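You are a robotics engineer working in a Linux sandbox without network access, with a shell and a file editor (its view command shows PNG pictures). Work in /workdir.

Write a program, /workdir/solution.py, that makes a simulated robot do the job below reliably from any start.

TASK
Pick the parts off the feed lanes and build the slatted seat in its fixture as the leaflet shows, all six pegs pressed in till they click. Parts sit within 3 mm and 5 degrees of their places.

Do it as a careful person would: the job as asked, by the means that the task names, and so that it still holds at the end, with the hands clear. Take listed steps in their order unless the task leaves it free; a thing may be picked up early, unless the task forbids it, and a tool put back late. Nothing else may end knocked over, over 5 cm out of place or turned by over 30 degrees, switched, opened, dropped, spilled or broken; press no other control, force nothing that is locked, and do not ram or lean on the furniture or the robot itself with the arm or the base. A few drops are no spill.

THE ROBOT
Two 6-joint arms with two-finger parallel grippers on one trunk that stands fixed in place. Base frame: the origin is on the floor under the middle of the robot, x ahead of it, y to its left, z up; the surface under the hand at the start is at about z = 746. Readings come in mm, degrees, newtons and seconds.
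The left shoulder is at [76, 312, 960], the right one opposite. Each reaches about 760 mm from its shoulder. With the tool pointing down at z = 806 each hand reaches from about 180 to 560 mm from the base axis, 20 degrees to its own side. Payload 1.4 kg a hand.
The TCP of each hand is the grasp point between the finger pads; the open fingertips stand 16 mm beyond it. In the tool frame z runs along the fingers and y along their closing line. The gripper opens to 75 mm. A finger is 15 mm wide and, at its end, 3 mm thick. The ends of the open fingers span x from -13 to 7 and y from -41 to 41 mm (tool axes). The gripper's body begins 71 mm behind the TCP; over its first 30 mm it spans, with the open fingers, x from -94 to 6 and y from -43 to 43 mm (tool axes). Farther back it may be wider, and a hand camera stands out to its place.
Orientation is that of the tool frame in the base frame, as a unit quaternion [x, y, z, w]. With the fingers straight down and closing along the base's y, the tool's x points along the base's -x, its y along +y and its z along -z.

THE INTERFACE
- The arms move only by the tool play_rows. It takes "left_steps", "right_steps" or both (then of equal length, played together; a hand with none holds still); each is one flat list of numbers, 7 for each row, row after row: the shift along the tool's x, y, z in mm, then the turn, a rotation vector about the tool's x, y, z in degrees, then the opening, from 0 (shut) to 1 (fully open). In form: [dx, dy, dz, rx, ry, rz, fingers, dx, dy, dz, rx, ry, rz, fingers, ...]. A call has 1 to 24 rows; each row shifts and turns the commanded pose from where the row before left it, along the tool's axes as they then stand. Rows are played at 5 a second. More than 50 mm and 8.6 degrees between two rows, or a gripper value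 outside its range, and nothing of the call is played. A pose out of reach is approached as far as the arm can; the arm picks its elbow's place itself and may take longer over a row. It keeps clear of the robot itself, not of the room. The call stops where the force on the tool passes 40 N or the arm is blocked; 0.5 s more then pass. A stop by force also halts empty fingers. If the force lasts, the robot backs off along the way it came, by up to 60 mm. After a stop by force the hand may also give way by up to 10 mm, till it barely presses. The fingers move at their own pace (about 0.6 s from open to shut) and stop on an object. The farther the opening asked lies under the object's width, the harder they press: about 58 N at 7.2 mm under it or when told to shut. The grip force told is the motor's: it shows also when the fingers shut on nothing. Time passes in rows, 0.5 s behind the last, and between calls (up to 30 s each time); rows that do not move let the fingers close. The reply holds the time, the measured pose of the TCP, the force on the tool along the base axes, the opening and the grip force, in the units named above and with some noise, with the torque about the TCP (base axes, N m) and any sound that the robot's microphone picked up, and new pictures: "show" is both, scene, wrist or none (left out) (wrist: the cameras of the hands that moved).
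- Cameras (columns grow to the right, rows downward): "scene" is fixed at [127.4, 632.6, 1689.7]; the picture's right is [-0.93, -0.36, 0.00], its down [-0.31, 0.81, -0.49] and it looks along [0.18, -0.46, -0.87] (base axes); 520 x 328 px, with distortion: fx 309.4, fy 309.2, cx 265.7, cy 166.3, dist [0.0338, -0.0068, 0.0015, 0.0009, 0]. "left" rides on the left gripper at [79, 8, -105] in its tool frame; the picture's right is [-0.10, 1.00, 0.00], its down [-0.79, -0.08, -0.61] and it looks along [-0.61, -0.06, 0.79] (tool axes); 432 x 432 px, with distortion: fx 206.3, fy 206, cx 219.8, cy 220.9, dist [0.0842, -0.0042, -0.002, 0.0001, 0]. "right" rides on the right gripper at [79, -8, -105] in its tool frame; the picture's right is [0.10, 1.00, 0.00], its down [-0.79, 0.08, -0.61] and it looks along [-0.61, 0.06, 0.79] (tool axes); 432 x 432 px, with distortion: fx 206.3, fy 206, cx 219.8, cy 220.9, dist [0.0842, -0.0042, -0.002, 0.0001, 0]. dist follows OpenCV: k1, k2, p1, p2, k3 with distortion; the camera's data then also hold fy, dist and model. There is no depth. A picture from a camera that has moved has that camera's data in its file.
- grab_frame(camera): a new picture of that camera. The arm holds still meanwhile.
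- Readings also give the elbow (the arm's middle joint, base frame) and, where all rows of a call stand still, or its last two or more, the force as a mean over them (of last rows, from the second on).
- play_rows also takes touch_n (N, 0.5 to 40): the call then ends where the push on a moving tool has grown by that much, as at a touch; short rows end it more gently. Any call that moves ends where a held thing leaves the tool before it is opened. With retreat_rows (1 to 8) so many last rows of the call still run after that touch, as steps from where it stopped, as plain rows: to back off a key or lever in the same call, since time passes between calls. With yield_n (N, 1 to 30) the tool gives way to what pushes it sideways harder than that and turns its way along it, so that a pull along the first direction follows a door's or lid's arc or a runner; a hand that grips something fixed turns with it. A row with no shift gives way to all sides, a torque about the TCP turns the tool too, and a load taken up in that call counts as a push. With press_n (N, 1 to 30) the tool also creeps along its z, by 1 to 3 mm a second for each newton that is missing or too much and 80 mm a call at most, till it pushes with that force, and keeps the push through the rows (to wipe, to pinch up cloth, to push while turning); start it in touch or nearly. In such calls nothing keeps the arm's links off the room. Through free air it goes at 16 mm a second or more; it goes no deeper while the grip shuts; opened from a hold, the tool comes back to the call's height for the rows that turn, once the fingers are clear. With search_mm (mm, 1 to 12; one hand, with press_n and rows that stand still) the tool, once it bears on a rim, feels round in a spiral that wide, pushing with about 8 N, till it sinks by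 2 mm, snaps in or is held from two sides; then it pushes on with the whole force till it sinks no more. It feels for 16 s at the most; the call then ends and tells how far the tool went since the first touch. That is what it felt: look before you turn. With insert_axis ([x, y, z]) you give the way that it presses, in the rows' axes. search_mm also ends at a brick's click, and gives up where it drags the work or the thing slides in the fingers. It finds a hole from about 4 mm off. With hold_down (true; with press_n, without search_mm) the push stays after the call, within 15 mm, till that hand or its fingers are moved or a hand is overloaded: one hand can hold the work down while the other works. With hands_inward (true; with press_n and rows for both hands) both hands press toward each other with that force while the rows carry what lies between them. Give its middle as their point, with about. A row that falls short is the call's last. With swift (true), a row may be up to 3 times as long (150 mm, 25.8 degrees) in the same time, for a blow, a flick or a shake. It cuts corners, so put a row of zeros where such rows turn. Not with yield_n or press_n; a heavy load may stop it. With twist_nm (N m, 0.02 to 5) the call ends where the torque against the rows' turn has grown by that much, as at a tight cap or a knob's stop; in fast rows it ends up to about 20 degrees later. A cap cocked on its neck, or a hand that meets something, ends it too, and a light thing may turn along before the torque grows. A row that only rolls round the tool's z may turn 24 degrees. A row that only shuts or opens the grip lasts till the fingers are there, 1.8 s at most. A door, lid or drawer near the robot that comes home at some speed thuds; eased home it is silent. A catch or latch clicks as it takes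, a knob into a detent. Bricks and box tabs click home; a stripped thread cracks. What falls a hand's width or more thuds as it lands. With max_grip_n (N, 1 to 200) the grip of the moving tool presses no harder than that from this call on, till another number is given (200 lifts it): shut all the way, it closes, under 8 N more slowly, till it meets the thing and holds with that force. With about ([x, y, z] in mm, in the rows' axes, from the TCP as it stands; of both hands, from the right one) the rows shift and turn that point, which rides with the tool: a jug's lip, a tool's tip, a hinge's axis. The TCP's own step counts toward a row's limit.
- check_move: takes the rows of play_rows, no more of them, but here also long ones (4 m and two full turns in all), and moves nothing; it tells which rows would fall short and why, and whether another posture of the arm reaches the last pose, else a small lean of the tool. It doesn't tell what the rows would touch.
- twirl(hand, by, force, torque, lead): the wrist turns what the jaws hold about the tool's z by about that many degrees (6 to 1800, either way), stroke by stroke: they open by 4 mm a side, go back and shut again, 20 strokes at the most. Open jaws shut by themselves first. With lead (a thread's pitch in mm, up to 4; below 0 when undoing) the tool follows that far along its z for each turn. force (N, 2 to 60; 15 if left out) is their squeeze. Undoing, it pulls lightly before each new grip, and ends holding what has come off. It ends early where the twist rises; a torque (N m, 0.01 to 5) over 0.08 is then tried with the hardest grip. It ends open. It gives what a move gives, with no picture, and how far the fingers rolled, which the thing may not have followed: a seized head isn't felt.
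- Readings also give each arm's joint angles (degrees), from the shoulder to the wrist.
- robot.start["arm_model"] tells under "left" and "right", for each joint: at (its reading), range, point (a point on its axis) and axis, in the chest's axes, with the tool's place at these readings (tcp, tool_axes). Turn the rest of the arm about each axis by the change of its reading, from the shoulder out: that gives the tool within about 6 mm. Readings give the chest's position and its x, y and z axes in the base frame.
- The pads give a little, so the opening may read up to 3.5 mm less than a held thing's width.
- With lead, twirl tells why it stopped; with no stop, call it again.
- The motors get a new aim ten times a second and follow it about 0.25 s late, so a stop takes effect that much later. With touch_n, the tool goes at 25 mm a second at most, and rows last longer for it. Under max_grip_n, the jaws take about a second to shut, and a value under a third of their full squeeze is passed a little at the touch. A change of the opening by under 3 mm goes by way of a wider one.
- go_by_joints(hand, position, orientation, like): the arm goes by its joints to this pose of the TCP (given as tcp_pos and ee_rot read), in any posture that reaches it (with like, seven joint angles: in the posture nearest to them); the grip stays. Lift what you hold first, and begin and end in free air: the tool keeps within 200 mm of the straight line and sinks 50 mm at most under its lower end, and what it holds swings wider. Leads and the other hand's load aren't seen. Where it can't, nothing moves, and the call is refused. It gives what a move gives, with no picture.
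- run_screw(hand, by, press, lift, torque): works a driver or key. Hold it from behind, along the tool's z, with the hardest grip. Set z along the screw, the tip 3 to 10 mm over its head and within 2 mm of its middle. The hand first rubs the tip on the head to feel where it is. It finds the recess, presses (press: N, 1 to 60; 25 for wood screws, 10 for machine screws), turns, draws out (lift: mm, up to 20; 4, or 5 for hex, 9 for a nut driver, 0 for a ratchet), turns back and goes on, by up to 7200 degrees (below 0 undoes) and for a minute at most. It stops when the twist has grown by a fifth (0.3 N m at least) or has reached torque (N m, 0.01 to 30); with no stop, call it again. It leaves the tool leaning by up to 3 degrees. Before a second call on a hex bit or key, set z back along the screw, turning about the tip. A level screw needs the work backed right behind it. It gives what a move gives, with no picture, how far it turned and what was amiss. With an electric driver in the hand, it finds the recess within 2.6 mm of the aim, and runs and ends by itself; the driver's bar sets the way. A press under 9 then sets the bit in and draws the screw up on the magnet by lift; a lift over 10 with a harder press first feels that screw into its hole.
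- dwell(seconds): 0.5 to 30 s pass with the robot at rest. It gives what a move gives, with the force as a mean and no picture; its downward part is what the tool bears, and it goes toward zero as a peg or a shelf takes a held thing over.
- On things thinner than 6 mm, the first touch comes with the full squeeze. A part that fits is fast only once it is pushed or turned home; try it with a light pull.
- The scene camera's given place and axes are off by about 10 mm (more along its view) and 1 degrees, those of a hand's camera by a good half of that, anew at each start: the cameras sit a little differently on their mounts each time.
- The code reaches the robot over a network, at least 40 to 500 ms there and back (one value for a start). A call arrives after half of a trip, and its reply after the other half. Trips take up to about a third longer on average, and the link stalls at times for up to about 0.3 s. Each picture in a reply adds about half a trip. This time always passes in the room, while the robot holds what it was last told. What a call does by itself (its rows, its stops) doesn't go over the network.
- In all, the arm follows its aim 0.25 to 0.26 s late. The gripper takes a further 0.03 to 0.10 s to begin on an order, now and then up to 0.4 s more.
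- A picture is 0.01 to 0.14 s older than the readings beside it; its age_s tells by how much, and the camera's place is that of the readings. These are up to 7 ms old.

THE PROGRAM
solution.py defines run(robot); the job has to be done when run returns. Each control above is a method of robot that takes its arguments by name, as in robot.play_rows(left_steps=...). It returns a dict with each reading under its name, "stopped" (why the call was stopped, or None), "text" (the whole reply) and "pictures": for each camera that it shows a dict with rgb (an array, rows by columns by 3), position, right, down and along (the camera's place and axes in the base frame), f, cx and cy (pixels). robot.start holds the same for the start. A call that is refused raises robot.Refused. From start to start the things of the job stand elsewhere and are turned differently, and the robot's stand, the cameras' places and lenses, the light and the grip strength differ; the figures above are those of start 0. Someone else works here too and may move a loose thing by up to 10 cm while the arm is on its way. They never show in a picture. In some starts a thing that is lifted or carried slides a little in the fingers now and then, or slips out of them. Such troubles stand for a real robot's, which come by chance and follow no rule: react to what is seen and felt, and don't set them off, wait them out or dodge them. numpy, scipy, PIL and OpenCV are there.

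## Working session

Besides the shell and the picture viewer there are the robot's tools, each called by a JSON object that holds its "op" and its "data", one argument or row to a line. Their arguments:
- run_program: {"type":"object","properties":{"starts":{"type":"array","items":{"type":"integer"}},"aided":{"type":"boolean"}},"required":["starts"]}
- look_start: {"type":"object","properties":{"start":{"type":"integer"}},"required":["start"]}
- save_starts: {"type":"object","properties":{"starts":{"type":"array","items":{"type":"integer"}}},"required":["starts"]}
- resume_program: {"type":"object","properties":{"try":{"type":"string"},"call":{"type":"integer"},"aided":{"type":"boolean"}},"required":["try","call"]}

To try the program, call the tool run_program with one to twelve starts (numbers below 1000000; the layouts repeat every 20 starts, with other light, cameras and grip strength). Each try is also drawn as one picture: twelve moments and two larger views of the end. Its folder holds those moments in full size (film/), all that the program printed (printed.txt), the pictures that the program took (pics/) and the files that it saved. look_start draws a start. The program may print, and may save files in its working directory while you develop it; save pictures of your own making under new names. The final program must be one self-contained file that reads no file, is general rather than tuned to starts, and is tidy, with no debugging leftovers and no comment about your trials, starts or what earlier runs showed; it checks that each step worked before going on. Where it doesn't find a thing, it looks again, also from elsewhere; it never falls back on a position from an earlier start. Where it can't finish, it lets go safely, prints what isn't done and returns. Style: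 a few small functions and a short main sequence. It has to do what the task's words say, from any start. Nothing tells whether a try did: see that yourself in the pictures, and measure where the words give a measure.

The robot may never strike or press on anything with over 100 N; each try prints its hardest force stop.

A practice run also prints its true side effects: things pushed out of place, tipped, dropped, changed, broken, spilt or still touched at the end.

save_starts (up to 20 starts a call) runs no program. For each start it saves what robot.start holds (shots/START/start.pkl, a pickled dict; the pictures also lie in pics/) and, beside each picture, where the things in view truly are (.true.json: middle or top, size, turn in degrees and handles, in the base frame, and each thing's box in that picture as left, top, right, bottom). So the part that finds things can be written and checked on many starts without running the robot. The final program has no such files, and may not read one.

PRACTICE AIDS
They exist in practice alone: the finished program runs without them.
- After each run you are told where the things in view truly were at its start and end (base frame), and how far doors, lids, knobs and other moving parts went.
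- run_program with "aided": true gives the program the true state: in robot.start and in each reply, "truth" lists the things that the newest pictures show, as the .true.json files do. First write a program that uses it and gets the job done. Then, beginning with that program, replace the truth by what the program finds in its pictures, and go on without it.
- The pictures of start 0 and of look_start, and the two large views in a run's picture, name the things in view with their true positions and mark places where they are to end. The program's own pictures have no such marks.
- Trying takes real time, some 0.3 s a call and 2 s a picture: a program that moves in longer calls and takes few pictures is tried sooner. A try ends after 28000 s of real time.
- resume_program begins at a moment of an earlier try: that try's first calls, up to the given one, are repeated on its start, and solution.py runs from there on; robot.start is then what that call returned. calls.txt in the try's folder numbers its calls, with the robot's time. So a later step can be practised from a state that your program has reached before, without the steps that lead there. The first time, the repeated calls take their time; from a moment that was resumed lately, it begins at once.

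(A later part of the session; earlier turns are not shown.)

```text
! stock [-1, 0, 0, 1, 0]
Setback: no pale slat was found.
! stock [-1, 0, 0, 0, 0]
! stock [-1, 0, 0, 1, 0]
! stock [-1, 0, 0, 1, 0]
Setback: no pale slat was found.
! stock [-1, 0, 0, 0, -1]
! stock [-1, 0, 0, 1, 0]
! stock [-1, 0, 0, 1, 0]
Setback: no pale slat was found.
! stock [-1, 0, 0, 0, 0]
! stock [-1, 0, 0, 1, 0]
! stock [-1, 0, 0, 1, 0]
Setback: no pale slat was found.
! stock [-1, 0, 0, 0, 0]
! stock [-1, 0, 0, 1, 0]
! stock [-1, 0, 0, 1, 0]
Setback: no pale slat was found.
! stock [-1, 0, 0, 0, 0]
! stock [-1, 0, 0, 1, 0]
! stock [-1, 0, 0, 1, 0]
Setback: no pale slat was found.
! stock [-1, 0, 0, 0, 0]
! stock [-1, 0, 0, 1, 0]
! stock [-1, 0, 0, 1, 0]
Setback: no pale slat was found.
! stock [-1, 0, 0, 0, 0]
! stock [-1, 0, 0, 1, 0]
! stock [-1, 0, 0, 1, 0]
Not done: place a pale slat, place a brown slat, place a brown slat, place a side rail, place a side rail, place a cross rail, place a cross rail, place a peg, place a peg, place a peg, place a peg, place a peg, place a peg, click a peg home, click a peg home, click a peg home, click a peg home, click a peg home, click a peg home.

start 57: the program ran to its end; ended at 1828 s after 772 calls; force stops 0; side effects: none; picture: runs/028_start57/film.png
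truly, at the start (base frame, mm): pale seat slat middle [330.0, 528.0, 791.0], turned 0.0 degrees; brown seat slat middle [330.0, 393.0, 791.0], turned 0.0 degrees; pale seat slat middle [330.0, -209.0, 791.0], turned 0.0 degrees; brown seat slat middle [330.0, -344.0, 791.0], turned 0.0 degrees; pale seat slat middle [330.0, 258.0, 791.0], turned 0.0 degrees; square side rail middle [330.0, 317.0, 789.0], turned 0.0 degrees; square side rail middle [330.0, -150.0, 789.0], turned 0.0 degrees; flat cross rail middle [330.0, 457.0, 788.0], turned 0.0 degrees; flat cross rail middle [330.0, -280.0, 788.0], turned 0.0 degrees; brown peg middle [597.0, 280.0, 762.0], turned 145.0 degrees; brown peg middle [573.0, 230.0, 762.0], turned 162.0 degrees; brown peg middle [542.0, 348.0, 762.0], turned -57.0 degrees; brown peg middle [556.0, -111.0, 762.0], turned 173.0 degrees; brown peg middle [545.0, -219.0, 762.0], turned -52.0 degrees; brown peg middle [573.0, -37.0, 766.0], turned 50.0 degrees
truly, at the end (base frame, mm): pale seat slat middle [446.0, 50.0, 759.0], turned -90.0 degrees; brown seat slat middle [388.0, 50.0, 759.0], turned -90.0 degrees; pale seat slat middle [214.0, 50.0, 759.0], turned 90.0 degrees; brown seat slat middle [272.0, 50.0, 759.0], turned 90.0 degrees; pale seat slat middle [330.0, 50.0, 759.0], turned 90.0 degrees; square side rail middle [330.0, 317.0, 789.0], turned 0.0 degrees; square side rail middle [330.0, -150.0, 789.0], turned 0.0 degrees; flat cross rail middle [330.0, 457.0, 788.0], turned 0.0 degrees; flat cross rail middle [330.0, -280.0, 788.0], turned 0.0 degrees; brown peg middle [597.0, 280.0, 762.0], turned 145.0 degrees; brown peg middle [573.0, 230.0, 762.0], turned 162.0 degrees; brown peg middle [542.0, 348.0, 762.0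], turned -57.0 degrees; brown peg middle [556.0, -111.0, 762.0], turned 173.0 degrees; brown peg middle [573.0, -37.0, 766.0], turned 50.0 degrees
! retry pale slat [-116.    0.]
! refound brown slat [ 0.08  1.15  2.57  1.36 -1.42  0.98] 0.627134724857685 0.686190834867909
! retry brown slat [58.  0.]
! retry brown slat [58.  0.]
! retry brown slat [58.  0.]
! refound brown slat [ 0.12  0.88  2.49  0.16 -1.46  0.54] 0.6205379714834666 0.6731352268374104
! retry brown slat [58.  0.]
! not seated
Setback: a brown slat does not lie in its place.
! stock [0, -1, 1, 0, 0]
! stock [0, -1, 1, 0, 0]
! stock [0, -1, 1, 0, 0]
Setback: no brown slat was found.
! stock [0, -1, 0, 0, 0]
! stock [0, -1, 0, 0, 0]
! stock [0, -1, 0, 0, 0]
Setback: no brown slat was found.
! stock [0, -1, 0, 0, 0]
! stock [0, -1, 0, 0, 0]
! stock [0, -1, 0, 0, 0]
Setback: no brown slat was found.
! stock [0, -1, 0, 0, 0]
! stock [0, -1, 0, 0, 0]
! stock [0, -1, 0, 0, 0]
Setback: no brown slat was found.
! stock [0, -1, 0, 0, 0]
! stock [0, -1, 0, 0, 0]
! stock [0, -1, 0, 0, 0]
Setback: no brown slat was found.
! stock [0, -1, 0, 0, 0]
! stock [0, -1, 0, 0, 0]
! stock [0, -1, 0, 0, 0]
Setback: no brown slat was found.
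! stock [0, -1, 0, 0, 0]
! stock [0, -1, 0, 0, 0]
! stock [0, -1, 0, 0, 0]
Not done: place a brown slat, place a side rail, place a side rail, place a cross rail, place a cross rail, place a peg, place a peg, place a peg, place a peg, place a peg, place a peg, click a peg home, click a peg home, click a peg home, click a peg home, click a peg home, click a peg home.

start 47: the program ran to its end; ended at 2041 s after 954 calls; force stops 0; side effects: none; picture: runs/028_start47/film.png
truly, at the start (base frame, mm): pale seat slat middle [430.0, 528.0, 791.0], turned 0.0 degrees; brown seat slat middle [430.0, 393.0, 791.0], turned 0.0 degrees; pale seat slat middle [430.0, -209.0, 791.0], turned 0.0 degrees; brown seat slat middle [430.0, -344.0, 791.0], turned 0.0 degrees; pale seat slat middle [430.0, 258.0, 791.0], turned 0.0 degrees; square side rail middle [430.0, 317.0, 789.0], turned 0.0 degrees; square side rail middle [430.0, -150.0, 789.0], turned 0.0 degrees; flat cross rail middle [430.0, 457.0, 788.0], turned 0.0 degrees; flat cross rail middle [430.0, -280.0, 788.0], turned 0.0 degrees; brown peg middle [674.0, 339.0, 762.0], turned -74.0 degrees; brown peg middle [698.0, -7.0, 762.0], turned 145.0 degrees; brown peg middle [696.0, 185.0, 762.0], turned -66.0 degrees; brown peg middle [676.0, -191.0, 762.0], turned 57.0 degrees; brown peg middle [644.0, 294.0, 762.0], turned -163.0 degrees; brown peg middle [603.0, -9.0, 762.0], turned -106.0 degrees
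truly, at the end (base frame, mm): pale seat slat middle [430.0, 50.0, 759.0], turned -90.0 degrees; brown seat slat middle [488.0, 50.0, 759.0], turned -90.0 degrees; pale seat slat middle [314.0, 50.0, 759.0], turned 90.0 degrees; brown seat slat middle [372.0, 50.0, 759.0], turned 90.0 degrees; pale seat slat middle [546.0, 50.0, 759.0], turned -90.0 degrees; square side rail middle [430.0, 140.0, 777.0], turned 0.0 degrees; square side rail middle [430.0, -40.0, 777.0], turned 0.0 degrees; flat cross rail middle [483.0, 250.0, 781.0], turned 78.0 degrees; flat cross rail middle [314.0, 50.0, 781.0], turned 90.0 degrees; brown peg middle [674.0, 339.0, 762.0], turned -74.0 degrees; brown peg middle [698.0, -7.0, 762.0], turned 145.0 degrees; brown peg middle [696.0, 185.0, 762.0], turned -66.0 degrees; brown peg middle [644.0, 294.0, 762.0], turned -163.0 degrees; brown peg middle [603.0, -9.0, 762.0], turned -106.0 degrees
! retry pale slat [-116.    0.]
! retry brown slat [-58.   0.]
! refound brown slat [-0.32  0.58 -2.95  0.18  1.97  0.31] 0.6717147683742178 0.7188953246351646
! retry brown slat [-58.   0.]
! refound brown slat [ 0.04 -0.57 -3.76 -0.09  1.27 -0.  ] 0.6527033918612534 0.7395993081377842
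! refound cross rail [-0.36  0.14 -2.98  0.04  1.42  0.04] 0.5861594330229016 0.6386488609583661
Setback: the cross rail slipped out of the fingers.
! stock [0, 0, 0, -1, 0]
! stock [1, 0, 0, -1, 0]
! stock [1, 0, 0, -1, 0]
Setback: no cross rail was found.
! stock [0, 0, 0, -1, 0]
! stock [1, 0, 0, -1, 0]
! stock [1, 0, 0, -1, 0]
Setback: no cross rail was found.
! stock [0, 0, 0, -1, 0]
! stock [1, 0, 0, -1, 0]
! stock [1, 0, 0, -1, 0]
Setback: no cross rail was found.
! stock [0, 0, 0, -1, 0]
! stock [0, 0, 0, -1, 0]
! stock [0, 0, 0, -1, 0]
Setback: no cross rail was found.
! stock [0, 0, 0, -1, 0]
! stock [1, 0, 0, -1, 0]
! stock [1, 0, 0, -1, 0]
Setback: no cross rail was found.
! stock [0, 0, 0, -1, 0]
! stock [0, 0, 0, -1, 0]
! stock [0, 0, 0, -1, 0]
Setback: no cross rail was found.
! stock [0, 0, 0, -1, 0]
! stock [1, 0, 0, -1, 0]
! stock [1, 0, 0, -1, 0]
Not done: place a cross rail, place a peg, place a peg, place a peg, place a peg, place a peg, place a peg, click a peg home, click a peg home, click a peg home, click a peg home, click a peg home, click a peg home.

start 52: the program ran to its end; ended at 1786 s after 768 calls; force stops 0; side effects: none; picture: runs/028_start52/film.png
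truly, at the start (base frame, mm): pale seat slat middle [430.0, 528.0, 791.0], turned 0.0 degrees; brown seat slat middle [430.0, 393.0, 791.0], turned 0.0 degrees; pale seat slat middle [430.0, -209.0, 791.0], turned 0.0 degrees; brown seat slat middle [430.0, -344.0, 791.0], turned 0.0 degrees; pale seat slat middle [430.0, 258.0, 791.0], turned 0.0 degrees; square side rail middle [430.0, 317.0, 789.0], turned 0.0 degrees; square side rail middle [430.0, -150.0, 789.0], turned 0.0 degrees; flat cross rail middle [430.0, 457.0, 788.0], turned 0.0 degrees; flat cross rail middle [430.0, -280.0, 788.0], turned 0.0 degrees; brown peg middle [592.0, 36.0, 762.0], turned -11.0 degrees; brown peg middle [666.0, 294.0, 762.0], turned 89.0 degrees; brown peg middle [697.0, -58.0, 762.0], turned -136.0 degrees; brown peg middle [618.0, 88.0, 762.0], turned 94.0 degrees; brown peg middle [588.0, 139.0, 762.0], turned 61.0 degrees; brown peg middle [678.0, -135.0, 762.0], turned 133.0 degrees
truly, at the end (base frame, mm): pale seat slat middle [430.0, 50.0, 759.0], turned -90.0 degrees; brown seat slat middle [489.0, 46.0, 764.0], turned -90.0 degrees; pale seat slat middle [314.0, 50.0, 759.0], turned 90.0 degrees; brown seat slat middle [372.0, 50.0, 759.0], turned 90.0 degrees; pale seat slat middle [546.0, 50.0, 759.0], turned -90.0 degrees; square side rail middle [430.0, 317.0, 789.0], turned 0.0 degrees; square side rail middle [430.0, -150.0, 789.0], turned 0.0 degrees; flat cross rail middle [430.0, 457.0, 788.0], turned 0.0 degrees; flat cross rail middle [430.0, -280.0, 788.0], turned 0.0 degrees; brown peg middle [592.0, 36.0, 762.0], turned -11.0 degrees; brown peg middle [666.0, 294.0, 762.0], turned 89.0 degrees; brown peg middle [697.0, -58.0, 762.0], turned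 -136.0 degrees; brown peg middle [618.0, 88.0, 762.0], turned 94.0 degrees; brown peg middle [588.0, 139.0, 762.0], turned 61.0 degrees; brown peg middle [678.0, -135.0, 762.0], turned 133.0 degrees
! retry pale slat [-116.    0.]
! retry pale slat [116.   0.]
! refound pale slat [-0.35  0.06 -1.94 -2.28  2.46 -0.06] 0.7139083139083139 0.7802197802197802
! refound brown slat [ 0.25  0.92  2.57  1.73 -1.67  0.68] 0.6721311475409836 0.7222222222222222
! retry brown slat [58.  0.]
! refound brown slat [ 0.53 -0.39  4.99 -0.62 -3.6   0.52] 0.5017041403655207 0.5938833570412517
! refound brown slat [ -0.62  -2.21 -12.75  -1.71   4.37  -0.41] 0.38672683325508206 0.6543634341187178
! not seated
Setback: a brown slat does not lie in its place.
! stock [0, -1, 0, 0, 0]
! stock [0, -1, 0, 1, 0]
! stock [0, -1, 0, 1, 0]
Setback: no brown slat was found.
! stock [1, -1, 0, 0, 0]
! stock [1, -1, 0, 0, 0]
! stock [1, -1, 0, 0, 0]
Setback: no brown slat was found.
! stock [1, -1, 0, 0, 0]
! stock [1, -1, 0, 0, 0]
! stock [1, -1, 0, 0, 0]
Setback: no brown slat was found.
! stock [0, -1, 0, 0, 0]
! stock [0, -1, 0, 1, 0]
! stock [0, -1, 0, 1, 0]
Setback: no brown slat was found.
! stock [1, -1, 0, 0, 0]
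! stock [1, -1, 0, 0, 0]
! stock [1, -1, 0, 0, 0]
Setback: no brown slat was found.
! stock [0, -1, 0, 0, 0]
! stock [0, -1, 0, 1, 0]
! stock [0, -1, 0, 1, 0]
Setback: no brown slat was found.
! stock [0, -1, 1, 0, 0]
! stock [0, -1, 1, 0, 0]
! stock [0, -1, 1, 0, 0]
Not done: place a brown slat, place a side rail, place a side rail, place a cross rail, place a cross rail, place a peg, place a peg, place a peg, place a peg, place a peg, place a peg, click a peg home, click a peg home, click a peg home, click a peg home, click a peg home, click a peg home.

start 59: the program ran to its end; ended at 1861 s after 703 calls; force stops 0; side effects: none; picture: runs/028_start59/film.png
truly, at the start (base frame, mm): pale seat slat middle [430.0, 528.0, 791.0], turned 0.0 degrees; brown seat slat middle [430.0, 393.0, 791.0], turned 0.0 degrees; pale seat slat middle [430.0, -209.0, 791.0], turned 0.0 degrees; brown seat slat middle [430.0, -344.0, 791.0], turned 0.0 degrees; pale seat slat middle [430.0, 258.0, 791.0], turned 0.0 degrees; square side rail middle [430.0, 317.0, 789.0], turned 0.0 degrees; square side rail middle [430.0, -150.0, 789.0], turned 0.0 degrees; flat cross rail middle [430.0, 457.0, 788.0], turned 0.0 degrees; flat cross rail middle [430.0, -280.0, 788.0], turned 0.0 degrees; brown peg middle [591.0, 63.0, 762.0], turned -146.0 degrees; brown peg middle [624.0, 231.0, 762.0], turned 10.0 degrees; brown peg middle [591.0, 117.0, 762.0], turned -102.0 degrees; brown peg middle [589.0, 21.0, 762.0], turned 60.0 degrees; brown peg middle [692.0, -105.0, 762.0], turned -51.0 degrees; brown peg middle [658.0, -161.0, 762.0], turned 172.0 degrees
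truly, at the end (base frame, mm): pale seat slat middle [435.0, 50.0, 764.0], turned -91.0 degrees; brown seat slat middle [430.0, 393.0, 791.0], turned 0.0 degrees; pale seat slat middle [314.0, 50.0, 759.0], turned 90.0 degrees; brown seat slat middle [430.0, -344.0, 791.0], turned 0.0 degrees; pale seat slat middle [546.0, 50.0, 759.0], turned -90.0 degrees; square side rail middle [430.0, 317.0, 789.0], turned 0.0 degrees; square side rail middle [430.0, -150.0, 789.0], turned 0.0 degrees; flat cross rail middle [430.0, 457.0, 788.0], turned 0.0 degrees; flat cross rail middle [430.0, -280.0, 788.0], turned 0.0 degrees; brown peg middle [591.0, 63.0, 762.0], turned -146.0 degrees; brown peg middle [624.0, 231.0, 762.0], turned 10.0 degrees; brown peg middle [591.0, 117.0, 762.0], turned -102.0 degrees; brown peg middle [589.0, 21.0, 762.0], turned 60.0 degrees; brown peg middle [692.0, -105.0, 762.0], turned -51.0 degrees; brown peg middle [658.0, -161.0, 762.0], turned 172.0 degrees
! retry pale slat [116.   0.]
! retry pale slat [116.   0.]
! retry pale slat [116.   0.]
! refound pale slat [-0.28 -0.91 -2.89  0.26  1.74 -0.51] 0.726027397260274 0.7697161561490542
! retry pale slat [0. 0.]
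Setback: the pale slat slipped out of the fingers.
! stock [-1, 0, 0, 0, 0]
! stock [-1, 0, 0, 0, 0]
! stock [-1, 0, 0, 0, 0]
Setback: no pale slat was found.
! stock [-1, 0, 0, 1, 0]
! stock [-1, 0, 0, 1, 0]
! stock [-1, 0, 0, 1, 0]
Setback: no pale slat was found.
! stock [-1, 0, 0, 0, 0]
! stock [-1, 0, 0, 0, 0]
! stock [-1, 0, 0, 0, 0]
Setback: no pale slat was found.
! stock [-1, 0, 0, 0, 0]
! stock [-1, 0, 0, 0, 0]
! stock [-1, 0, 0, 0, 0]
Setback: no pale slat was found.
! stock [-1, 0, 0, 0, 0]
! stock [-1, 0, 0, 0, 0]
! stock [-1, 0, 0, 0, 0]
Setback: no pale slat was found.
! stock [-1, 0, 0, 1, 0]
! stock [-1, 0, 0, 1, 0]
! stock [-1, 0, 0, 1, 0]
Setback: no pale slat was found.
! stock [-1, 0, 0, 0, 0]
! stock [-1, 0, 0, 0, 0]
! stock [-1, 0, 0, 0, 0]
Not done: place a pale slat, place a brown slat, place a brown slat, place a side rail, place a side rail, place a cross rail, place a cross rail, place a peg, place a peg, place a peg, place a peg, place a peg, place a peg, click a peg home, click a peg home, click a peg home, click a peg home, click a peg home, click a peg home.

start 40: the program ran to its end; ended at 1688 s after 999 calls; force stops 0; side effects: none; picture: runs/028_start40/film.png
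truly, at the start (base frame, mm): pale seat slat middle [330.0, 528.0, 791.0], turned 0.0 degrees; brown seat slat middle [330.0, 393.0, 791.0], turned 0.0 degrees; pale seat slat middle [330.0, -209.0, 791.0], turned 0.0 degrees; brown seat slat middle [330.0, -344.0, 791.0], turned 0.0 degrees; pale seat slat middle [330.0, 258.0, 791.0], turned 0.0 degrees; square side rail middle [330.0, 317.0, 789.0], turned 0.0 degrees; square side rail middle [330.0, -150.0, 789.0], turned 0.0 degrees; flat cross rail middle [330.0, 457.0, 788.0], turned 0.0 degrees; flat cross rail middle [330.0, -280.0, 788.0], turned 0.0 degrees; brown peg middle [501.0, 176.0, 762.0], turned 150.0 degrees; brown peg middle [569.0, 284.0, 762.0], turned 46.0 degrees; brown peg middle [542.0, 375.0, 762.0], turned 168.0 degrees; brown peg middle [595.0, -173.0, 762.0], turned -25.0 degrees; brown peg middle [542.0, -138.0, 762.0], turned 94.0 degrees; brown peg middle [555.0, -179.0, 762.0], turned -107.0 degrees
truly, at the end (base frame, mm): pale seat slat middle [446.0, 50.0, 759.0], turned -90.0 degrees; brown seat slat middle [388.0, 50.0, 759.0], turned -90.0 degrees; pale seat slat middle [214.0, 50.0, 759.0], turned 90.0 degrees; brown seat slat middle [272.0, 50.0, 759.0], turned 90.0 degrees; pale seat slat middle [330.0, 50.0, 759.0], turned 90.0 degrees; square side rail middle [330.0, 140.0, 777.0], turned 0.0 degrees; square side rail middle [330.0, -40.0, 777.0], turned 0.0 degrees; flat cross rail middle [445.0, 50.0, 781.0], turned -90.0 degrees; flat cross rail middle [214.0, 50.0, 781.0], turned 90.0 degrees; brown peg middle [330.0, 140.0, 780.0], turned 56.0 degrees; brown peg middle [446.0, 140.0, 780.0], turned 49.0 degrees; brown peg middle [446.0, -40.0, 780.0],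 turned 64.0 degrees; brown peg middle [330.0, -40.0, 780.0], turned 124.0 degrees; brown peg middle [214.0, -40.0, 780.0], turned -39.0 degrees
! refound pale slat [ 0.04  0.25 -3.51  3.13  0.41 -0.04] 0.6901337060386663 0.7484634845181939
! retry pale slat [-116.    0.]
! retry pale slat [-116.    0.]
! retry pale slat [116.   0.]
! refound brown slat [-0.09  0.81 -3.27  0.06  1.69  0.39] 0.404457088667615 0.44987984486901905
! retry brown slat [-58.   0.]
! retry side rail [  0. -90.]
! retry cross rail [-116.    0.]
! refound cross rail [ 0.46 -0.84  3.61  0.25 -2.6  -0.62] 0.6428571428571429 0.7101449275362319
! refound cross rail [ 0.09  0.28 -0.18  0.39 -1.75  0.18] 0.5475896327181942 0.6677512837459962
! retry cross rail [-116.    0.]
! refound cross rail [-0.82  0.19 -1.4  -0.53  2.91  0.33] 0.4867334387629591 0.602874894781441
! refound peg [ 1.49 -2.77 -4.82  1.13  0.77  0.  ] 0.5530277401894451 0.6078200414277446
! peg not in [ 1.94  0.32 27.96  1.29 -1.35 -0.24]
! peg not in [ 0.8   0.65 28.82  0.9  -1.16 -0.24]
! peg not in [ 0.67  0.05 29.32  1.17 -1.04 -0.35]
Setback: a peg does not go into its hole.
! stock [0, 0, 0, 0, -1]
! refound peg [-3.16 -1.08  3.08  0.71 -2.25 -0.06] 0.5580829657683455 0.6086731075257922
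! peg not in [ 0.24  2.26 32.2   1.11 -1.67 -0.61]
! refound peg [ -9.04   1.19   7.7   -2.23 -14.61  -0.02] 0.3215850967551682 0.38029699384281057
! no click
Done: the seat is built and all pegs are home.

start 44: the program ran to its end; ended at 2111 s after 959 calls; force stops 5, the hardest at 43 N; side effects: none; picture: runs/028_start44/film.png
truly, at the start (base frame, mm): pale seat slat middle [330.0, 528.0, 791.0], turned 0.0 degrees; brown seat slat middle [330.0, 393.0, 791.0], turned 0.0 degrees; pale seat slat middle [330.0, -209.0, 791.0], turned 0.0 degrees; brown seat slat middle [330.0, -344.0, 791.0], turned 0.0 degrees; pale seat slat middle [330.0, 258.0, 791.0], turned 0.0 degrees; square side rail middle [330.0, 317.0, 789.0], turned 0.0 degrees; square side rail middle [330.0, -150.0, 789.0], turned 0.0 degrees; flat cross rail middle [330.0, 457.0, 788.0], turned 0.0 degrees; flat cross rail middle [330.0, -280.0, 788.0], turned 0.0 degrees; brown peg middle [498.0, 108.0, 762.0], turned 108.0 degrees; brown peg middle [608.0, 371.0, 762.0], turned 26.0 degrees; brown peg middle [497.0, -5.0, 762.0], turned 164.0 degrees; brown peg middle [673.0, 198.0, 762.0], turned -70.0 degrees; brown peg middle [497.0, 69.0, 762.0], turned 106.0 degrees
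truly, at the end (base frame, mm): pale seat slat middle [332.0, 528.0, 791.0], turned 0.0 degrees; brown seat slat middle [330.0, 393.0, 791.0], turned 0.0 degrees; brown seat slat middle [330.0, -344.0, 791.0], turned 0.0 degrees; pale seat slat middle [212.0, 53.0, 781.0], turned 90.0 degrees; square side rail middle [330.0, 317.0, 789.0], turned 0.0 degrees; square side rail middle [330.0, -150.0, 789.0], turned 0.0 degrees; flat cross rail middle [331.0, 457.0, 788.0], turned 0.0 degrees; flat cross rail middle [330.0, -280.0, 788.0], turned 0.0 degrees; brown peg middle [498.0, 108.0, 762.0], turned 108.0 degrees; brown peg middle [608.0, 371.0, 762.0], turned 26.0 degrees; brown peg middle [497.0, -5.0, 762.0], turned 164.0 degrees; brown peg middle [673.0, 198.0, 762.0], turned -70.0 degrees; brown peg middle [497.0, 69.0, 762.0], turned 106.0 degrees
! stock [0, 0, 0, 0, -1]
! retry pale slat [-116.    0.]
! retry pale slat [-116.    0.]
! retry pale slat [-116.    0.]
! retry pale slat [-116.    0.]
! not seated
Setback: a pale slat does not lie in its place.
! stock [-1, 0, 0, 0, -1]
! stock [-1, 0, 0, 0, -1]
! stock [-1, 0, 0, 0, -1]
! refound pale slat [ 1.79  0.27 -4.69  0.27  3.9   0.39] 0.545447615175463 0.7240657567697207
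! retry pale slat [-116.    0.]
! retry pale slat [-116.    0.]
! retry pale slat [-116.    0.]
! retry pale slat [-116.    0.]
! not seated
Setback: a pale slat does not lie in its place.
! stock [-2, 0, 0, 0, -1]
! stock [-2, 0, 0, 0, 0]
! stock [-2, 0, 0, 0, 0]
Setback: the left hand did not get to its place.
! stock [-2, 0, 0, 0, -1]
! stock [-2, 0, 0, 0, 0]
! stock [-2, 0, 0, 0, 0]
Setback: the left hand did not get to its place.
! stock [-2, 0, 0, 0, -1]
! stock [-2, 0, 0, 0, 0]
! stock [-2, 0, 0, 0, 0]
Setback: the left hand did not get to its place.
! stock [-2, 0, 0, 0, -1]
! stock [-2, 0, 0, 0, 0]
! stock [-2, 0, 0, 0, 0]
Setback: the left hand did not get to its place.
! stock [-2, 0, 0, 0, -1]
! stock [-2, 0, 0, 0, 0]
! stock [-2, 0, 0, 0, 0]
Setback: the left hand did not get to its place.
! stock [-2, 0, 0, 0, -1]
! stock [-2, 0, 0, 0, 0]
! stock [-2, 0, 0, 0, 0]
Not done: place a pale slat, place a pale slat, place a pale slat, place a brown slat, place a brown slat, place a side rail, place a side rail, place a cross rail, place a cross rail, place a peg, place a peg, place a peg, place a peg, place a peg, place a peg, click a peg home, click a peg home, click a peg home, click a peg home, click a peg home, click a peg home.

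start 55: the program ran to its end; ended at 2129 s after 1017 calls; force stops 0; side effects: none; picture: runs/028_start55/film.png
truly, at the start (base frame, mm): pale seat slat middle [430.0, 528.0, 791.0], turned 0.0 degrees; brown seat slat middle [430.0, 393.0, 791.0], turned 0.0 degrees; pale seat slat middle [430.0, -209.0, 791.0], turned 0.0 degrees; brown seat slat middle [430.0, -344.0, 791.0], turned 0.0 degrees; pale seat slat middle [430.0, 258.0, 791.0], turned 0.0 degrees; square side rail middle [430.0, 317.0, 789.0], turned 0.0 degrees; square side rail middle [430.0, -150.0, 789.0], turned 0.0 degrees; flat cross rail middle [430.0, 457.0, 788.0], turned 0.0 degrees; flat cross rail middle [430.0, -280.0, 788.0], turned 0.0 degrees; brown peg middle [633.0, -126.0, 762.0], turned 3.0 degrees; brown peg middle [623.0, 6.0, 762.0], turned -147.0 degrees; brown peg middle [671.0, -134.0, 762.0], turned 98.0 degrees; brown peg middle [623.0, 181.0, 762.0], turned -12.0 degrees; brown peg middle [661.0, -243.0, 762.0], turned -161.0 degrees; brown peg middle [683.0, 122.0, 762.0], turned 88.0 degrees
truly, at the end (base frame, mm): pale seat slat middle [546.0, 50.0, 759.0], turned -90.0 degrees; brown seat slat middle [488.0, 50.0, 759.0], turned -90.0 degrees; pale seat slat middle [314.0, 50.0, 759.0], turned 90.0 degrees; brown seat slat middle [372.0, 50.0, 759.0], turned 90.0 degrees; pale seat slat middle [430.0, 50.0, 759.0], turned 90.0 degrees; square side rail middle [430.0, 140.0, 777.0], turned 0.0 degrees; square side rail middle [430.0, -40.0, 777.0], turned 0.0 degrees; flat cross rail middle [546.0, 42.0, 795.0], turned -90.0 degrees; flat cross rail middle [314.0, 50.0, 781.0], turned 90.0 degrees; brown peg middle [623.0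, 6.0, 762.0], turned -147.0 degrees; brown peg middle [671.0, -134.0, 762.0], turned 98.0 degrees; brown peg middle [623.0, 181.0, 762.0], turned -12.0 degrees; brown peg middle [661.0, -243.0, 762.0], turned -161.0 degrees; brown peg middle [683.0, 122.0, 762.0], turned 88.0 degrees
! retry pale slat [-116.    0.]
! retry pale slat [116.   0.]
Setback: a side rail is no longer where it was seen.
! retry cross rail [116.   0.]
! refound cross rail [ 0.17  0.45  1.79 -0.05 -1.33  0.3 ] 0.6159809578488238 0.7308049990210799
! retry cross rail [116.   0.]
! retry cross rail [116.   0.]
! retry cross rail [116.   0.]
! not seated
Setback: a cross rail does not lie in its place.
! stock [0, 0, 0, -1, 0]
! stock [1, 0, 0, -1, 0]
! stock [1, 0, 0, -1, 0]
Setback: no cross rail was found.
! stock [0, 0, 0, -1, 0]
! stock [1, 0, 0, -1, 0]
! stock [1, 0, 0, -1, 0]
Setback: no cross rail was found.
! stock [0, 0, 0, -1, 0]
! stock [1, 0, 0, -1, 0]
! stock [1, 0, 0, -1, 0]
Setback: no cross rail was found.
! stock [0, 0, 0, -1, 0]
! stock [1, 0, 0, -1, 0]
! stock [1, 0, 0, -1, 0]
Setback: no cross rail was found.
! stock [0, 0, 0, -1, 0]
! stock [1, 0, 0, -1, 0]
! stock [1, 0, 0, -1, 0]
Setback: no cross rail was found.
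! stock [0, 0, 0, -1, 0]
! stock [1, 0, 0, -1, 0]
! stock [1, 0, 0, -1, 0]
Setback: no cross rail was found.
! stock [0, 0, 0, -1, 0]
! stock [1, 0, 0, -1, 0]
! stock [1, 0, 0, -1, 0]
Not done: place a cross rail, place a peg, place a peg, place a peg, place a peg, place a peg, place a peg, click a peg home, click a peg home, click a peg home, click a peg home, click a peg home, click a peg home.

start 58: the program ran to its end; ended at 2361 s after 1022 calls; force stops 0; side effects: none; picture: runs/028_start58/film.png
truly, at the start (base frame, mm): pale seat slat middle [330.0, 528.0, 791.0], turned 0.0 degrees; brown seat slat middle [330.0, 393.0, 791.0], turned 0.0 degrees; pale seat slat middle [330.0, -209.0, 791.0], turned 0.0 degrees; brown seat slat middle [330.0, -344.0, 791.0], turned 0.0 degrees; pale seat slat middle [330.0, 258.0, 791.0], turned 0.0 degrees; square side rail middle [330.0, 317.0, 789.0], turned 0.0 degrees; square side rail middle [330.0, -150.0, 789.0], turned 0.0 degrees; flat cross rail middle [330.0, 457.0, 788.0], turned 0.0 degrees; flat cross rail middle [330.0, -280.0, 788.0], turned 0.0 degrees; brown peg middle [589.0, -103.0, 762.0], turned 124.0 degrees; brown peg middle [623.0, -238.0, 762.0], turned 168.0 degrees; brown peg middle [554.0, -255.0, 762.0], turned 47.0 degrees; brown peg middle [524.0, -102.0, 762.0], turned -43.0 degrees; brown peg middle [549.0, -172.0, 762.0], turned 11.0 degrees; leaflet middle [724.0, 50.0, 873.0], turned -90.0 degrees
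truly, at the end (base frame, mm): pale seat slat middle [446.0, 50.0, 759.0], turned -90.0 degrees; brown seat slat middle [388.0, 50.0, 759.0], turned -90.0 degrees; pale seat slat middle [214.0, 50.0, 759.0], turned 90.0 degrees; brown seat slat middle [272.0, 50.0, 759.0], turned 90.0 degrees; pale seat slat middle [330.0, 50.0, 759.0], turned 90.0 degrees; square side rail middle [330.0, 140.0, 777.0], turned 0.0 degrees; square side rail middle [330.0, -40.0, 777.0], turned 0.0 degrees; flat cross rail middle [210.0, 64.0, 804.0], turned -90.0 degrees; brown peg middle [589.0, -103.0, 762.0], turned 124.0 degrees; brown peg middle [554.0, -255.0, 762.0], turned 47.0 degrees; brown peg middle [524.0, -102.0, 762.0], turned -43.0 degrees; brown peg middle [549.0, -172.0, 762.0], turned 11.0 degrees
! retry pale slat [0. 0.]
! retry brown slat [-58.   0.]
! retry brown slat [-58.   0.]
! retry brown slat [-58.   0.]
! refound side rail [-0.18 -0.23 -0.28  0.52  0.1   0.11] 0.6844572861582074 0.7345636838538987
! refound cross rail [-0.1   0.2  -3.24  0.05  1.39  0.07] 0.6165929970532156 0.6842105263157895
! retry cross rail [-116.    0.]
! retry cross rail [-116.    0.]
! retry cross rail [-116.    0.]
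! refound cross rail [-0.08  0.86  5.38  0.09 -2.72  0.45] 0.6050919370275042 0.6727924697445092
! retry cross rail [-116.    0.]
! not seated
Setback: a cross rail does not lie in its place.
! stock [1, 0, 0, -1, 0]
! stock [1, 0, 0, -1, 0]
! stock [1, 0, 0, -1, 0]
! retry cross rail [-116.    0.]
! refound cross rail [ 0.43  0.15  2.57 -0.15 -2.58  0.19] 0.6207276736493935 0.7204765645456925
! retry cross rail [-116.    0.]
! refound cross rail [ 0.14 -0.07  2.61 -0.12 -3.49 -0.09] 0.630928319144158 0.7333333333333333
! retry cross rail [-116.    0.]
! retry cross rail [-116.    0.]
! not seated
Setback: a cross rail does not lie in its place.
! stock [1, 0, 0, -2, 0]
! stock [1, 0, 0, -2, 0]
! stock [1, 0, 0, -2, 0]
Setback: no cross rail was found.
! stock [1, 0, 0, -2, 0]
! stock [1, 0, 0, -2, 0]
! stock [1, 0, 0, -2, 0]
Setback: no cross rail was found.
! stock [1, 0, 0, -2, 0]
! stock [1, 0, 0, -2, 0]
! stock [1, 0, 0, -2, 0]
Setback: no cross rail was found.
! stock [1, 0, 0, -2, -1]
! stock [1, 0, 0, -2, 0]
! stock [1, 0, 0, -2, 0]
Setback: no cross rail was found.
! stock [1, 0, 0, -2, 0]
! stock [2, 0, 0, -2, 0]
! stock [2, 0, 0, -2, 0]
Setback: no cross rail was found.
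! stock [1, 0, 0, -2, -1]
! stock [2, 0, 0, -2, 0]
! stock [2, 0, 0, -2, 0]
Not done: place a cross rail, place a cross rail, place a peg, place a peg, place a peg, place a peg, place a peg, place a peg, click a peg home, click a peg home, click a peg home, click a peg home, click a peg home, click a peg home.
```

```bash
cd /workdir; for s in 53 44; do echo "=== $s"; grep -v "^  look\|settled\|^part\|^peg \|^leaflet" runs/028_start$s/trace.txt | head -90 | cut -c1-200; done
```

```text
=== 53
mount [  82.5    -0.52 -103.99  -30.58  -27.92   81.22] 1.0
mount [ 74.62   8.03 -98.03 -28.29 -31.36  91.78] 0.9625
== checkpoint 44 pale slat
move peg 14.273658757360597 1 150 [ 0. 30.  3. 12.  0.]
opening 18.1
! refound peg [-3.29  4.12 -3.12  5.98  5.09  2.85] 0.4156163086573171 0.6614093345929811
in hand [-2.31  0.48  3.31  3.07 -7.63  1.16] 0.6657783529274143
put down 0.11874664541939467 [ 178. -125.   30.   -0.   -0.  -90.]
== checkpoint 101 pale slat
plan 18.0 right [-116.    0.   90.] [-38.   0.  10.   0. 180.   0.]; 18.0 right [ 0.  0. 90.] [-38.   0.  10.   0. 180.   0.]; 18.0 left [116.   0. -90.] [-38.   0.  10.   0. 180.   0.];
ease [0. 4. 8. 9. 0. 0.] 2.4846258165731854
ease [0. 4. 8. 9. 0. 0.] 2.4988390716235926
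ease [0. 4. 8. 9. 0. 0.] 2.4988390716236495
at grasp [-1.   -0.5  -0.66 -0.    0.26 -0.25]
opening 43.7
in hand [ 0.09 -1.26  0.93 -7.08 -0.34  0.44]
hover [-3.18 -3.38 16.85  3.87 -0.04  0.01] [-3.  -3.5  0.   4.   0.   0. ]
down [-2.92 -4.18  9.22  3.88 -0.05 -0.15] [-1.4 -1.2  4.3]
slid [-2.76 -0.12  5.59  2.79  0.14 -0.27] [2.2 1.8 0. ]
down [-1.97 -0.82  4.38  1.31  1.36 -0.48] [ 0.1 -1.9  1.2]
slid [-0.22 -1.62  3.56  1.98  2.76 -1.18] [ 1.3 -4.2  1.4]
wiggled [-0.2  -1.43  4.32  0.72  0.03 -0.11] [ 0.2 -2.6 11.8]
relaxed [-0.78 -0.39  5.03 -1.11  1.61  0.01] [1.2 0.2 0.8]
! retry pale slat [-116.    0.]
! refound pale slat [-0.96 -0.88 -8.92 -4.95 14.39 -1.05] 0.18237857370602611 0.7638838601611387
hover [ 2.81 -3.02 17.42  4.08 -0.15  0.08] [ 3.  -3.5  0.   4.  -0.   0. ]
down [ 3.57 -2.93  8.96  4.08 -0.15  0.16] [-1.5 -1.6  5.7]
slid [ 7.78  0.44  6.51  2.64 -1.21  0.12] [ 1.  -1.1 -2.1]
down [ 7.58  0.03  4.07  1.26 -2.56  0.01] [1.1 0.7 4.2]
slid [ 2.34 -2.08  4.14  0.88 -3.53  0.13] [-0.3  2.4  2. ]
wiggled [ 9.37 -1.24  2.41  0.15 -1.73  0.07] [ 0.   0.7 10.7]
relaxed [ 9.56 -0.37  4.17  0.19 -1.93 -0.06] [1.2 1.  0.6]
! retry pale slat [-116.    0.]
hover [-3.31 -3.52 17.3   4.08 -0.09  0.03] [-3.  -3.5  0.   4.   0.   0. ]
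down [-2.27 -5.01  9.64  4.09 -0.08  0.03] [-1.4 -1.5  5.4]
slid [ 1.7   0.45  7.2   3.08 -0.77 -0.03] [ 1.1  0.6 -2.1]
down [ 1.51  0.52  5.74  1.43  0.81 -0.05] [-0.2 -2.9  1.7]
slid [12.51 -0.54  2.94  1.4   1.39 -0.14] [-0.5 -0.8 -0.2]
wiggled [11.12 -1.67  3.17 -0.1  -2.14 -0.25] [-1.9 -4.9  9.7]
relaxed [12.01 -0.57  4.44 -0.02 -1.89 -0.21] [-0.2 -1.  -0.1]
! retry pale slat [-116.    0.]
hover [ 2.24 -3.91 16.26  4.24  0.05 -0.17] [ 3.  -3.5  0.   4.  -0.   0. ]
down [ 3.81 -3.47  9.62  4.22  0.05 -0.01] [-0.2 -1.6  7.6]
slid [ 8.17  0.09  7.02  2.56 -0.93 -0.09] [ 0.8 -0.4 -2.7]
down [ 7.46  0.18  5.19  1.22 -2.53  0.04] [1.7 1.7 2.5]
slid [ 0.87 -2.31  4.7   0.54 -3.17  0.02] [-0.5  1.7 -1.6]
wiggled [ 6.21 -1.49  2.76  0.16 -1.2  -0.22] [-0.8 -1.4 11.2]
relaxed [ 6.89 -0.59  4.06  0.13 -1.79 -0.12] [ 0.6 -0.7 -0.4]
! retry pale slat [-116.    0.]
placed pale slat [ 5.1   0.94 22.68 -0.43 -4.55 -0.06] 0.5383162120675404
! not seated
Setback: a pale slat does not lie in its place.
== checkpoint 194 setback
  moved [-0.99  1.69  1.87 -0.33  0.1   0.  ]
! stock [-1, 0, 0, 0, 0]
! stock [-1, 0, 0, 0, 0]
! stock [-1, 0, 0, 0, 0]
== checkpoint 261 pale slat
plan 18.0 right [-116.    0.   90.] [-38.   0.  10.   0. 180.   0.]; 18.0 left [  0.   0. -90.] [-38.   0.  10.   0. 180.   0.];
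ease [0. 0. 8. 0. 0. 0.] 5.0
ease [0. 0. 8. 0. 0. 0.] 5.0
ease [0. 0. 8. 0. 0. 0.] 5.0
at grasp [-1.    0.87  0.79  0.08 -0.02  0.23]
opening 41.9
in hand [-0.06  0.25 -2.19 -0.11 -0.21  0.08]
hover [-0.2  -5.57 21.9   3.42 -0.59  0.02] [-3.  -3.5  0.   4.   0.   0. ]
down [-0.03 -5.87 20.66  3.27 -0.42  0.02] [-0.9  1.3 20. ]
slid [ 0.53 -2.99 20.65  1.38 -0.22  0.25] [ 1.9  1.4 12.5]
down [ 0.87 -2.84 19.16  1.01  1.    0.32] [-0.2 -2.3 20.2]
slid [ 1.87 -2.97 18.85  1.39  3.08  0.29] [-0.4 -2.9 11.4]
wiggled [-0.39 -4.03 18.7  -0.49  1.12 -0.1 ] [ 0.3 -0.7 29.8]
relaxed [-0.4  -3.66 21.42 -0.35 -0.61 -0.1 ] [-0.3  0.9 11.2]
! retry pale slat [-116.    0.]
hover [ 5.72 -5.02 21.39  3.39 -0.53 -0.19] [ 3.  -3.5  0.   4.  -0.   0. ]
down [ 5.96 -6.25 20.23  2.92 -0.2  -0.18] [-1.4 -1.4 17.8]
slid [ 6.33 -3.22 20.93  1.11 -0.08  0.01] [ 3.3  4.4 10.1]
down [ 6.17 -3.01 20.67 -0.11 -1.42  0.2 ] [ 1.2  2.9 21.6]
slid [ 4.38 -5.67 22.8  -1.03 -2.78  0.15] [ 1.9  5.3 12.2]
wiggled [ 3.91 -3.08 18.44 -0.09 -0.14  0.35] [ 0.9  2.3 27. ]
relaxed [ 5.64 -2.8  21.8  -0.03 -1.22  0.35] [ 1.   0.8 11.5]
! retry pale slat [-116.    0.]
  moved [-0.82  1.83  1.22  0.13  0.1  -0.18]
  moved [ 0.97 -1.75  0.27  0.02 -0.03  0.2 ]
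hover [-0.03 -5.84 21.26  3.33 -0.56 -0.09] [-3.  -3.5  0.   4.   0.   0. ]
down [ 0.38 -6.6  20.59  3.32 -0.73 -0.01] [-1.1  0.3 17.5]
slid [ 0.35 -3.44 20.9   1.6  -0.53  0.2 ] [ 2.6  3.8 12.1]
down [ 1.58 -4.1  19.54  1.07  0.54  0.28] [ 1.5  1.3 16.8]
slid [ 2.18 -4.46 18.9   1.83  2.54  0.15] [ 0.4 -2.3 11.7]
wiggled [ 0.13 -5.23 19.02 -0.61  0.5   0.  ] [ 0.6  0.8 27.3]
relaxed [ 0.41 -4.92 21.79 -0.2  -0.94  0.12] [ 0.4  1.8 12.1]
=== 44
mount [ 76.78 -11.03 -95.4  -30.36 -27.7   81.06] 0.9875
mount [ 79.65   6.41 -97.41 -28.44 -31.41  91.92] 1.0
! stock [0, 0, 0, 0, -1]
== checkpoint 66 pale slat
plan 18.0 right [-116.    0.   90.] [-38.   0.  10.   0. 180.   0.]; 18.0 right [ 0.  0. 90.] [-38.   0.  10.   0. 180.   0.]; 18.0 left [116.   0. -90.] [-38.   0.  10.   0. 180.   0.];
ease [0. 4. 8. 9. 0. 0.] 1.4370080441678397
ease [0. 4. 8. 9. 0. 0.] 1.8928285959907782
ease [0. 4. 8. 9. 0. 0.] 2.024261508965566
at grasp [-0.82  0.93  0.33  0.06 -0.03  0.49]
opening 43.2
in hand [-0.18 -1.01  1.   -5.77  0.38 -0.01]
  moved [ 2.01 -0.97  0.32 -0.06 -0.07 -0.02]
hover [-2.52 -3.99 17.05  3.96  0.09 -0.21] [-3.  -3.5  0.   4.   0.   0. ]
down [-0.58 -3.91  8.38  3.81 -0.38 -0.19] [-0.5 -0.7  5.2]
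  [call 92 t=206.4] right hand out of reach, approached as far as the arm can: row 6 (row 6: the arm would meet the robot's body; short by 3.0 mm and 0.0 degrees)
slid [-0.58 -3.81  8.48  3.81 -0.38 -0.19] [-0.4 -0.5  4.2]
  [call 93 t=207.8] right hand out of reach, approached as far as the arm can: row 3 (row 3: the arm would meet the robot's body; short by 3.0 mm and 1.0 degrees)
down [-0.58 -3.81  8.48  3.81 -0.38 -0.19] [-0.9 -0.5  4.8]
slid [ 2.8  -4.09  7.17  3.78  0.9  -0.42] [ 0.1 -0.7  4.1]
  [call 95 t=213.7] right hand out of reach, approached as far as the arm can: row 8 (row 8: the arm would meet the robot's body; short by 3.0 mm and 0.0 degrees)
  [call 96 t=214.8] right hand out of reach, approached as far as the arm can: row 1 (row 1: the arm would meet the robot's body; short by 6.0 mm and 1.0 degrees)
wiggled [ 2.8  -4.13  7.06  3.62  0.9  -0.42] [ 0.1 -1.   4.6]
relaxed [ 0.28 -6.    7.68  1.83  0.33 -0.15] [-0.4 -1.4  3.7]
! retry pale slat [-116.    0.]
hover [ 2.37 -2.99 15.46  4.23  0.15 -0.03] [ 3.  -3.5  0.   4.  -0.   0. ]
down [ 2.84 -3.21  8.2   4.08  0.16  0.13] [-0.5 -0.1  4.1]
  [call 110 t=231.0] right hand out of reach, approached as far as the arm can: row 7 (row 7: the arm would meet the robot's body; short by 3.0 mm and 0.0 degrees)
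slid [ 3.72 -1.27  8.43  3.83  0.09  0.3 ] [0.7 0.2 3.5]
  [call 111 t=232.0] right hand out of reach, approached as far as the arm can: row 1 (row 1: the arm would meet the robot's body; short by 3.0 mm and 1.0 degrees)
down [ 3.72 -1.27  8.43  3.83  0.09  0.3 ] [0.9 0.6 1.8]
slid [-6.87  0.37  5.31  3.59  0.16  0.54] [-0.7  1.3 -1.5]
  [call 113 t=236.8] right hand out of reach, approached as far as the arm can: row 2 (row 2: the arm would meet the robot's body; short by 4.0 mm and 1.0 degrees)
  [call 114 t=237.8] right hand out of reach, approached as far as the arm can: row 1 (row 1: the arm would meet the robot's body; short by 6.0 mm and 1.0 degrees)
wiggled [-6.7   0.67  4.94  3.35  0.25  0.62] [0.1 1.  1.7]
relaxed [-8.1  -0.56  4.72  2.49  1.65  0.15] [1.1 0.5 2.4]
! retry pale slat [-116.    0.]
hover [-2.04 -4.3  17.69  4.12 -0.   -0.07] [-3.  -3.5  0.   4.   0.   0. ]
down [-2.09 -4.66  8.88  4.04  0.08 -0.16] [-1.5 -0.2  5.2]
  [call 127 t=253.5] right hand out of reach, approached as far as the arm can: row 9 (row 9: the arm would meet the robot's body; short by 4.0 mm and 0.0 degrees)
slid [ 0.06 -0.4   9.27  3.86  0.09 -0.07] [0.7 1.4 2.2]
  [call 128 t=255.1] right hand out of reach, approached as far as the arm can: row 4 (row 4: the arm would meet the robot's body; short by 4.0 mm and 1.0 degrees)
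down [ 0.06 -0.4   9.27  3.86  0.09 -0.07] [1.8 1.6 1.1]
slid [ 3.    1.45  3.05  4.32  1.55 -0.08] [ 1.  -3.1  0.1]
  [call 130 t=260.3] right hand out of reach, approached as far as the arm can: row 4 (row 4: the arm would meet the robot's body; short by 3.0 mm and 1.0 degrees)
  [call 131 t=261.3] right hand out of reach, approached as far as the arm can: row 1 (row 1: the arm would meet the robot's body; short by 5.0 mm and 1.0 degrees)
wiggled [ 2.67  1.41  2.31  3.67  1.55 -0.08] [ 1.5 -2.1  0.4]
relaxed [ 0.21 -0.03  2.3   3.24  1.35 -0.03] [ 1.5 -1.3  0.5]
! retry pale slat [-116.    0.]
  [call 134 t=264.1] right hand out of reach, approached as far as the arm can: row 1 (row 1: the arm would meet the robot's body; short by 5.0 mm and 0.0 degrees)
hover [ 3.9  -4.62 17.41  3.79 -0.1  -0.14] [ 3.  -3.5  0.   4.  -0.   0. ]
down [ 3.33 -4.6   8.82  3.87  0.15 -0.3 ] [-1.1 -0.8  3.8]
slid [ 5.54  0.29  9.1   3.12  0.25 -0.71] [ 1.   0.5 -0.8]
down [ 5.13  0.56  4.58  1.86 -1.82 -0.46] [0.4 2.1 1.9]
slid [ 0.14 -0.84  5.16  1.8  -2.4  -0.38] [ 0.1  1.9 -0.8]
wiggled [ 0.63 -0.87  1.57  0.77  0.82 -0.39] [-1.5  0.6  8.9]
  moved [ 1.72 -1.16  0.33  0.05 -0.07  0.1 ]
relaxed [-0.5  -1.58  3.42  1.08 -0.91 -0.52] [ 0.9  1.5 -1.4]
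! retry pale slat [-116.    0.]
placed pale slat [-1.24 -1.49 26.7   0.67 -2.17 -0.5 ] 0.45066364852351076
! not seated
Setback: a pale slat does not lie in its place.
== checkpoint 159 setback
! stock [-1, 0, 0, 0, -1]
  moved [-1.01 -1.9   0.16  0.12 -0.07  0.12]
! stock [-1, 0, 0, 0, -1]
! stock [-1, 0, 0, 0, -1]
== checkpoint 226 pale slat
plan 18.0 right [-116.    0.   90.] [-38.   0.  10.   0. 180.   0.]; 18.0 left [  0.   0. -90.] [-38.   0.  10.   0. 180.   0.];
ease [0. 0. 8. 0. 0. 0.] 5.0
ease [0. 0. 8. 0. 0. 0.] 5.0
ease [0. 0. 8. 0. 0. 0.] 5.0
at grasp [-0.29  0.83 -0.78  0.02 -0.04 -0.1 ]
opening 41.9
in hand [ 0.55  0.23  0.78 -0.11 -0.18  0.28]
! refound pale slat [ 1.79  0.27 -4.69  0.27  3.9   0.39] 0.545447615175463 0.7240657567697207
hover [-1.76 -6.04 24.49  3.29  0.04 -0.12] [-3.  -3.5  0.   4.   0.   0. ]
down [-3.56 -5.46 19.18  3.61  0.52 -0.28] [-2.5 -4.1 34.5]
  [call 266 t=544.4] right hand out of reach, approached as far as the arm can: row 8 (row 8: the arm would meet the robot's body; short by 3.0 mm and 0.0 degrees)
slid [-1.37 -5.22 23.63  3.2  -0.04 -0.04] [-1.  -2.7 28.9]
  [call 267 t=545.6] right hand out of reach, approached as far as the arm can: row 2 (row 2: the arm would meet the robot's body; short by 3.0 mm and 0.0 degrees)
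down [-1.39 -5.24 23.57  3.12  0.04 -0.04] [-1.8 -3.3 28.2]
slid [-1.07 -4.8  22.59  2.77  1.33  0.03] [-1.2 -5.9 24.5]
  [call 269 t=550.2] right hand out of reach, approached as far as the arm can: row 1 (row 1: the arm would meet the robot's body; short by 3.0 mm and 0.0 degrees)
  [call 270 t=551.2] right hand out of reach, approached as far as the arm can: row 1 (row 1: the arm would meet the robot's body; short by 6.0 mm and 0.0 degrees)
wiggled [-0.97 -4.8  22.59  2.77  1.33  0.03] [-0.3 -5.1 25.3]
relaxed [-3.36 -7.74 24.68  2.45  0.45  0.07] [-1.6 -4.1 26. ]
! retry pale slat [-116.    0.]
hover [ 4.94 -7.36 24.54  3.41  0.01 -0.08] [ 3.  -3.5  0.   4.  -0.   0. ]
  [call 294 t=576.5] right hand out of reach, approached as far as the arm can: row 5 (row 5: the arm would meet the robot's body; short by 3.0 mm and 0.0 degrees)
down [ 5.04 -6.95 23.84  3.41  0.01  0.08] [-1.4 -2.2 29.9]
```

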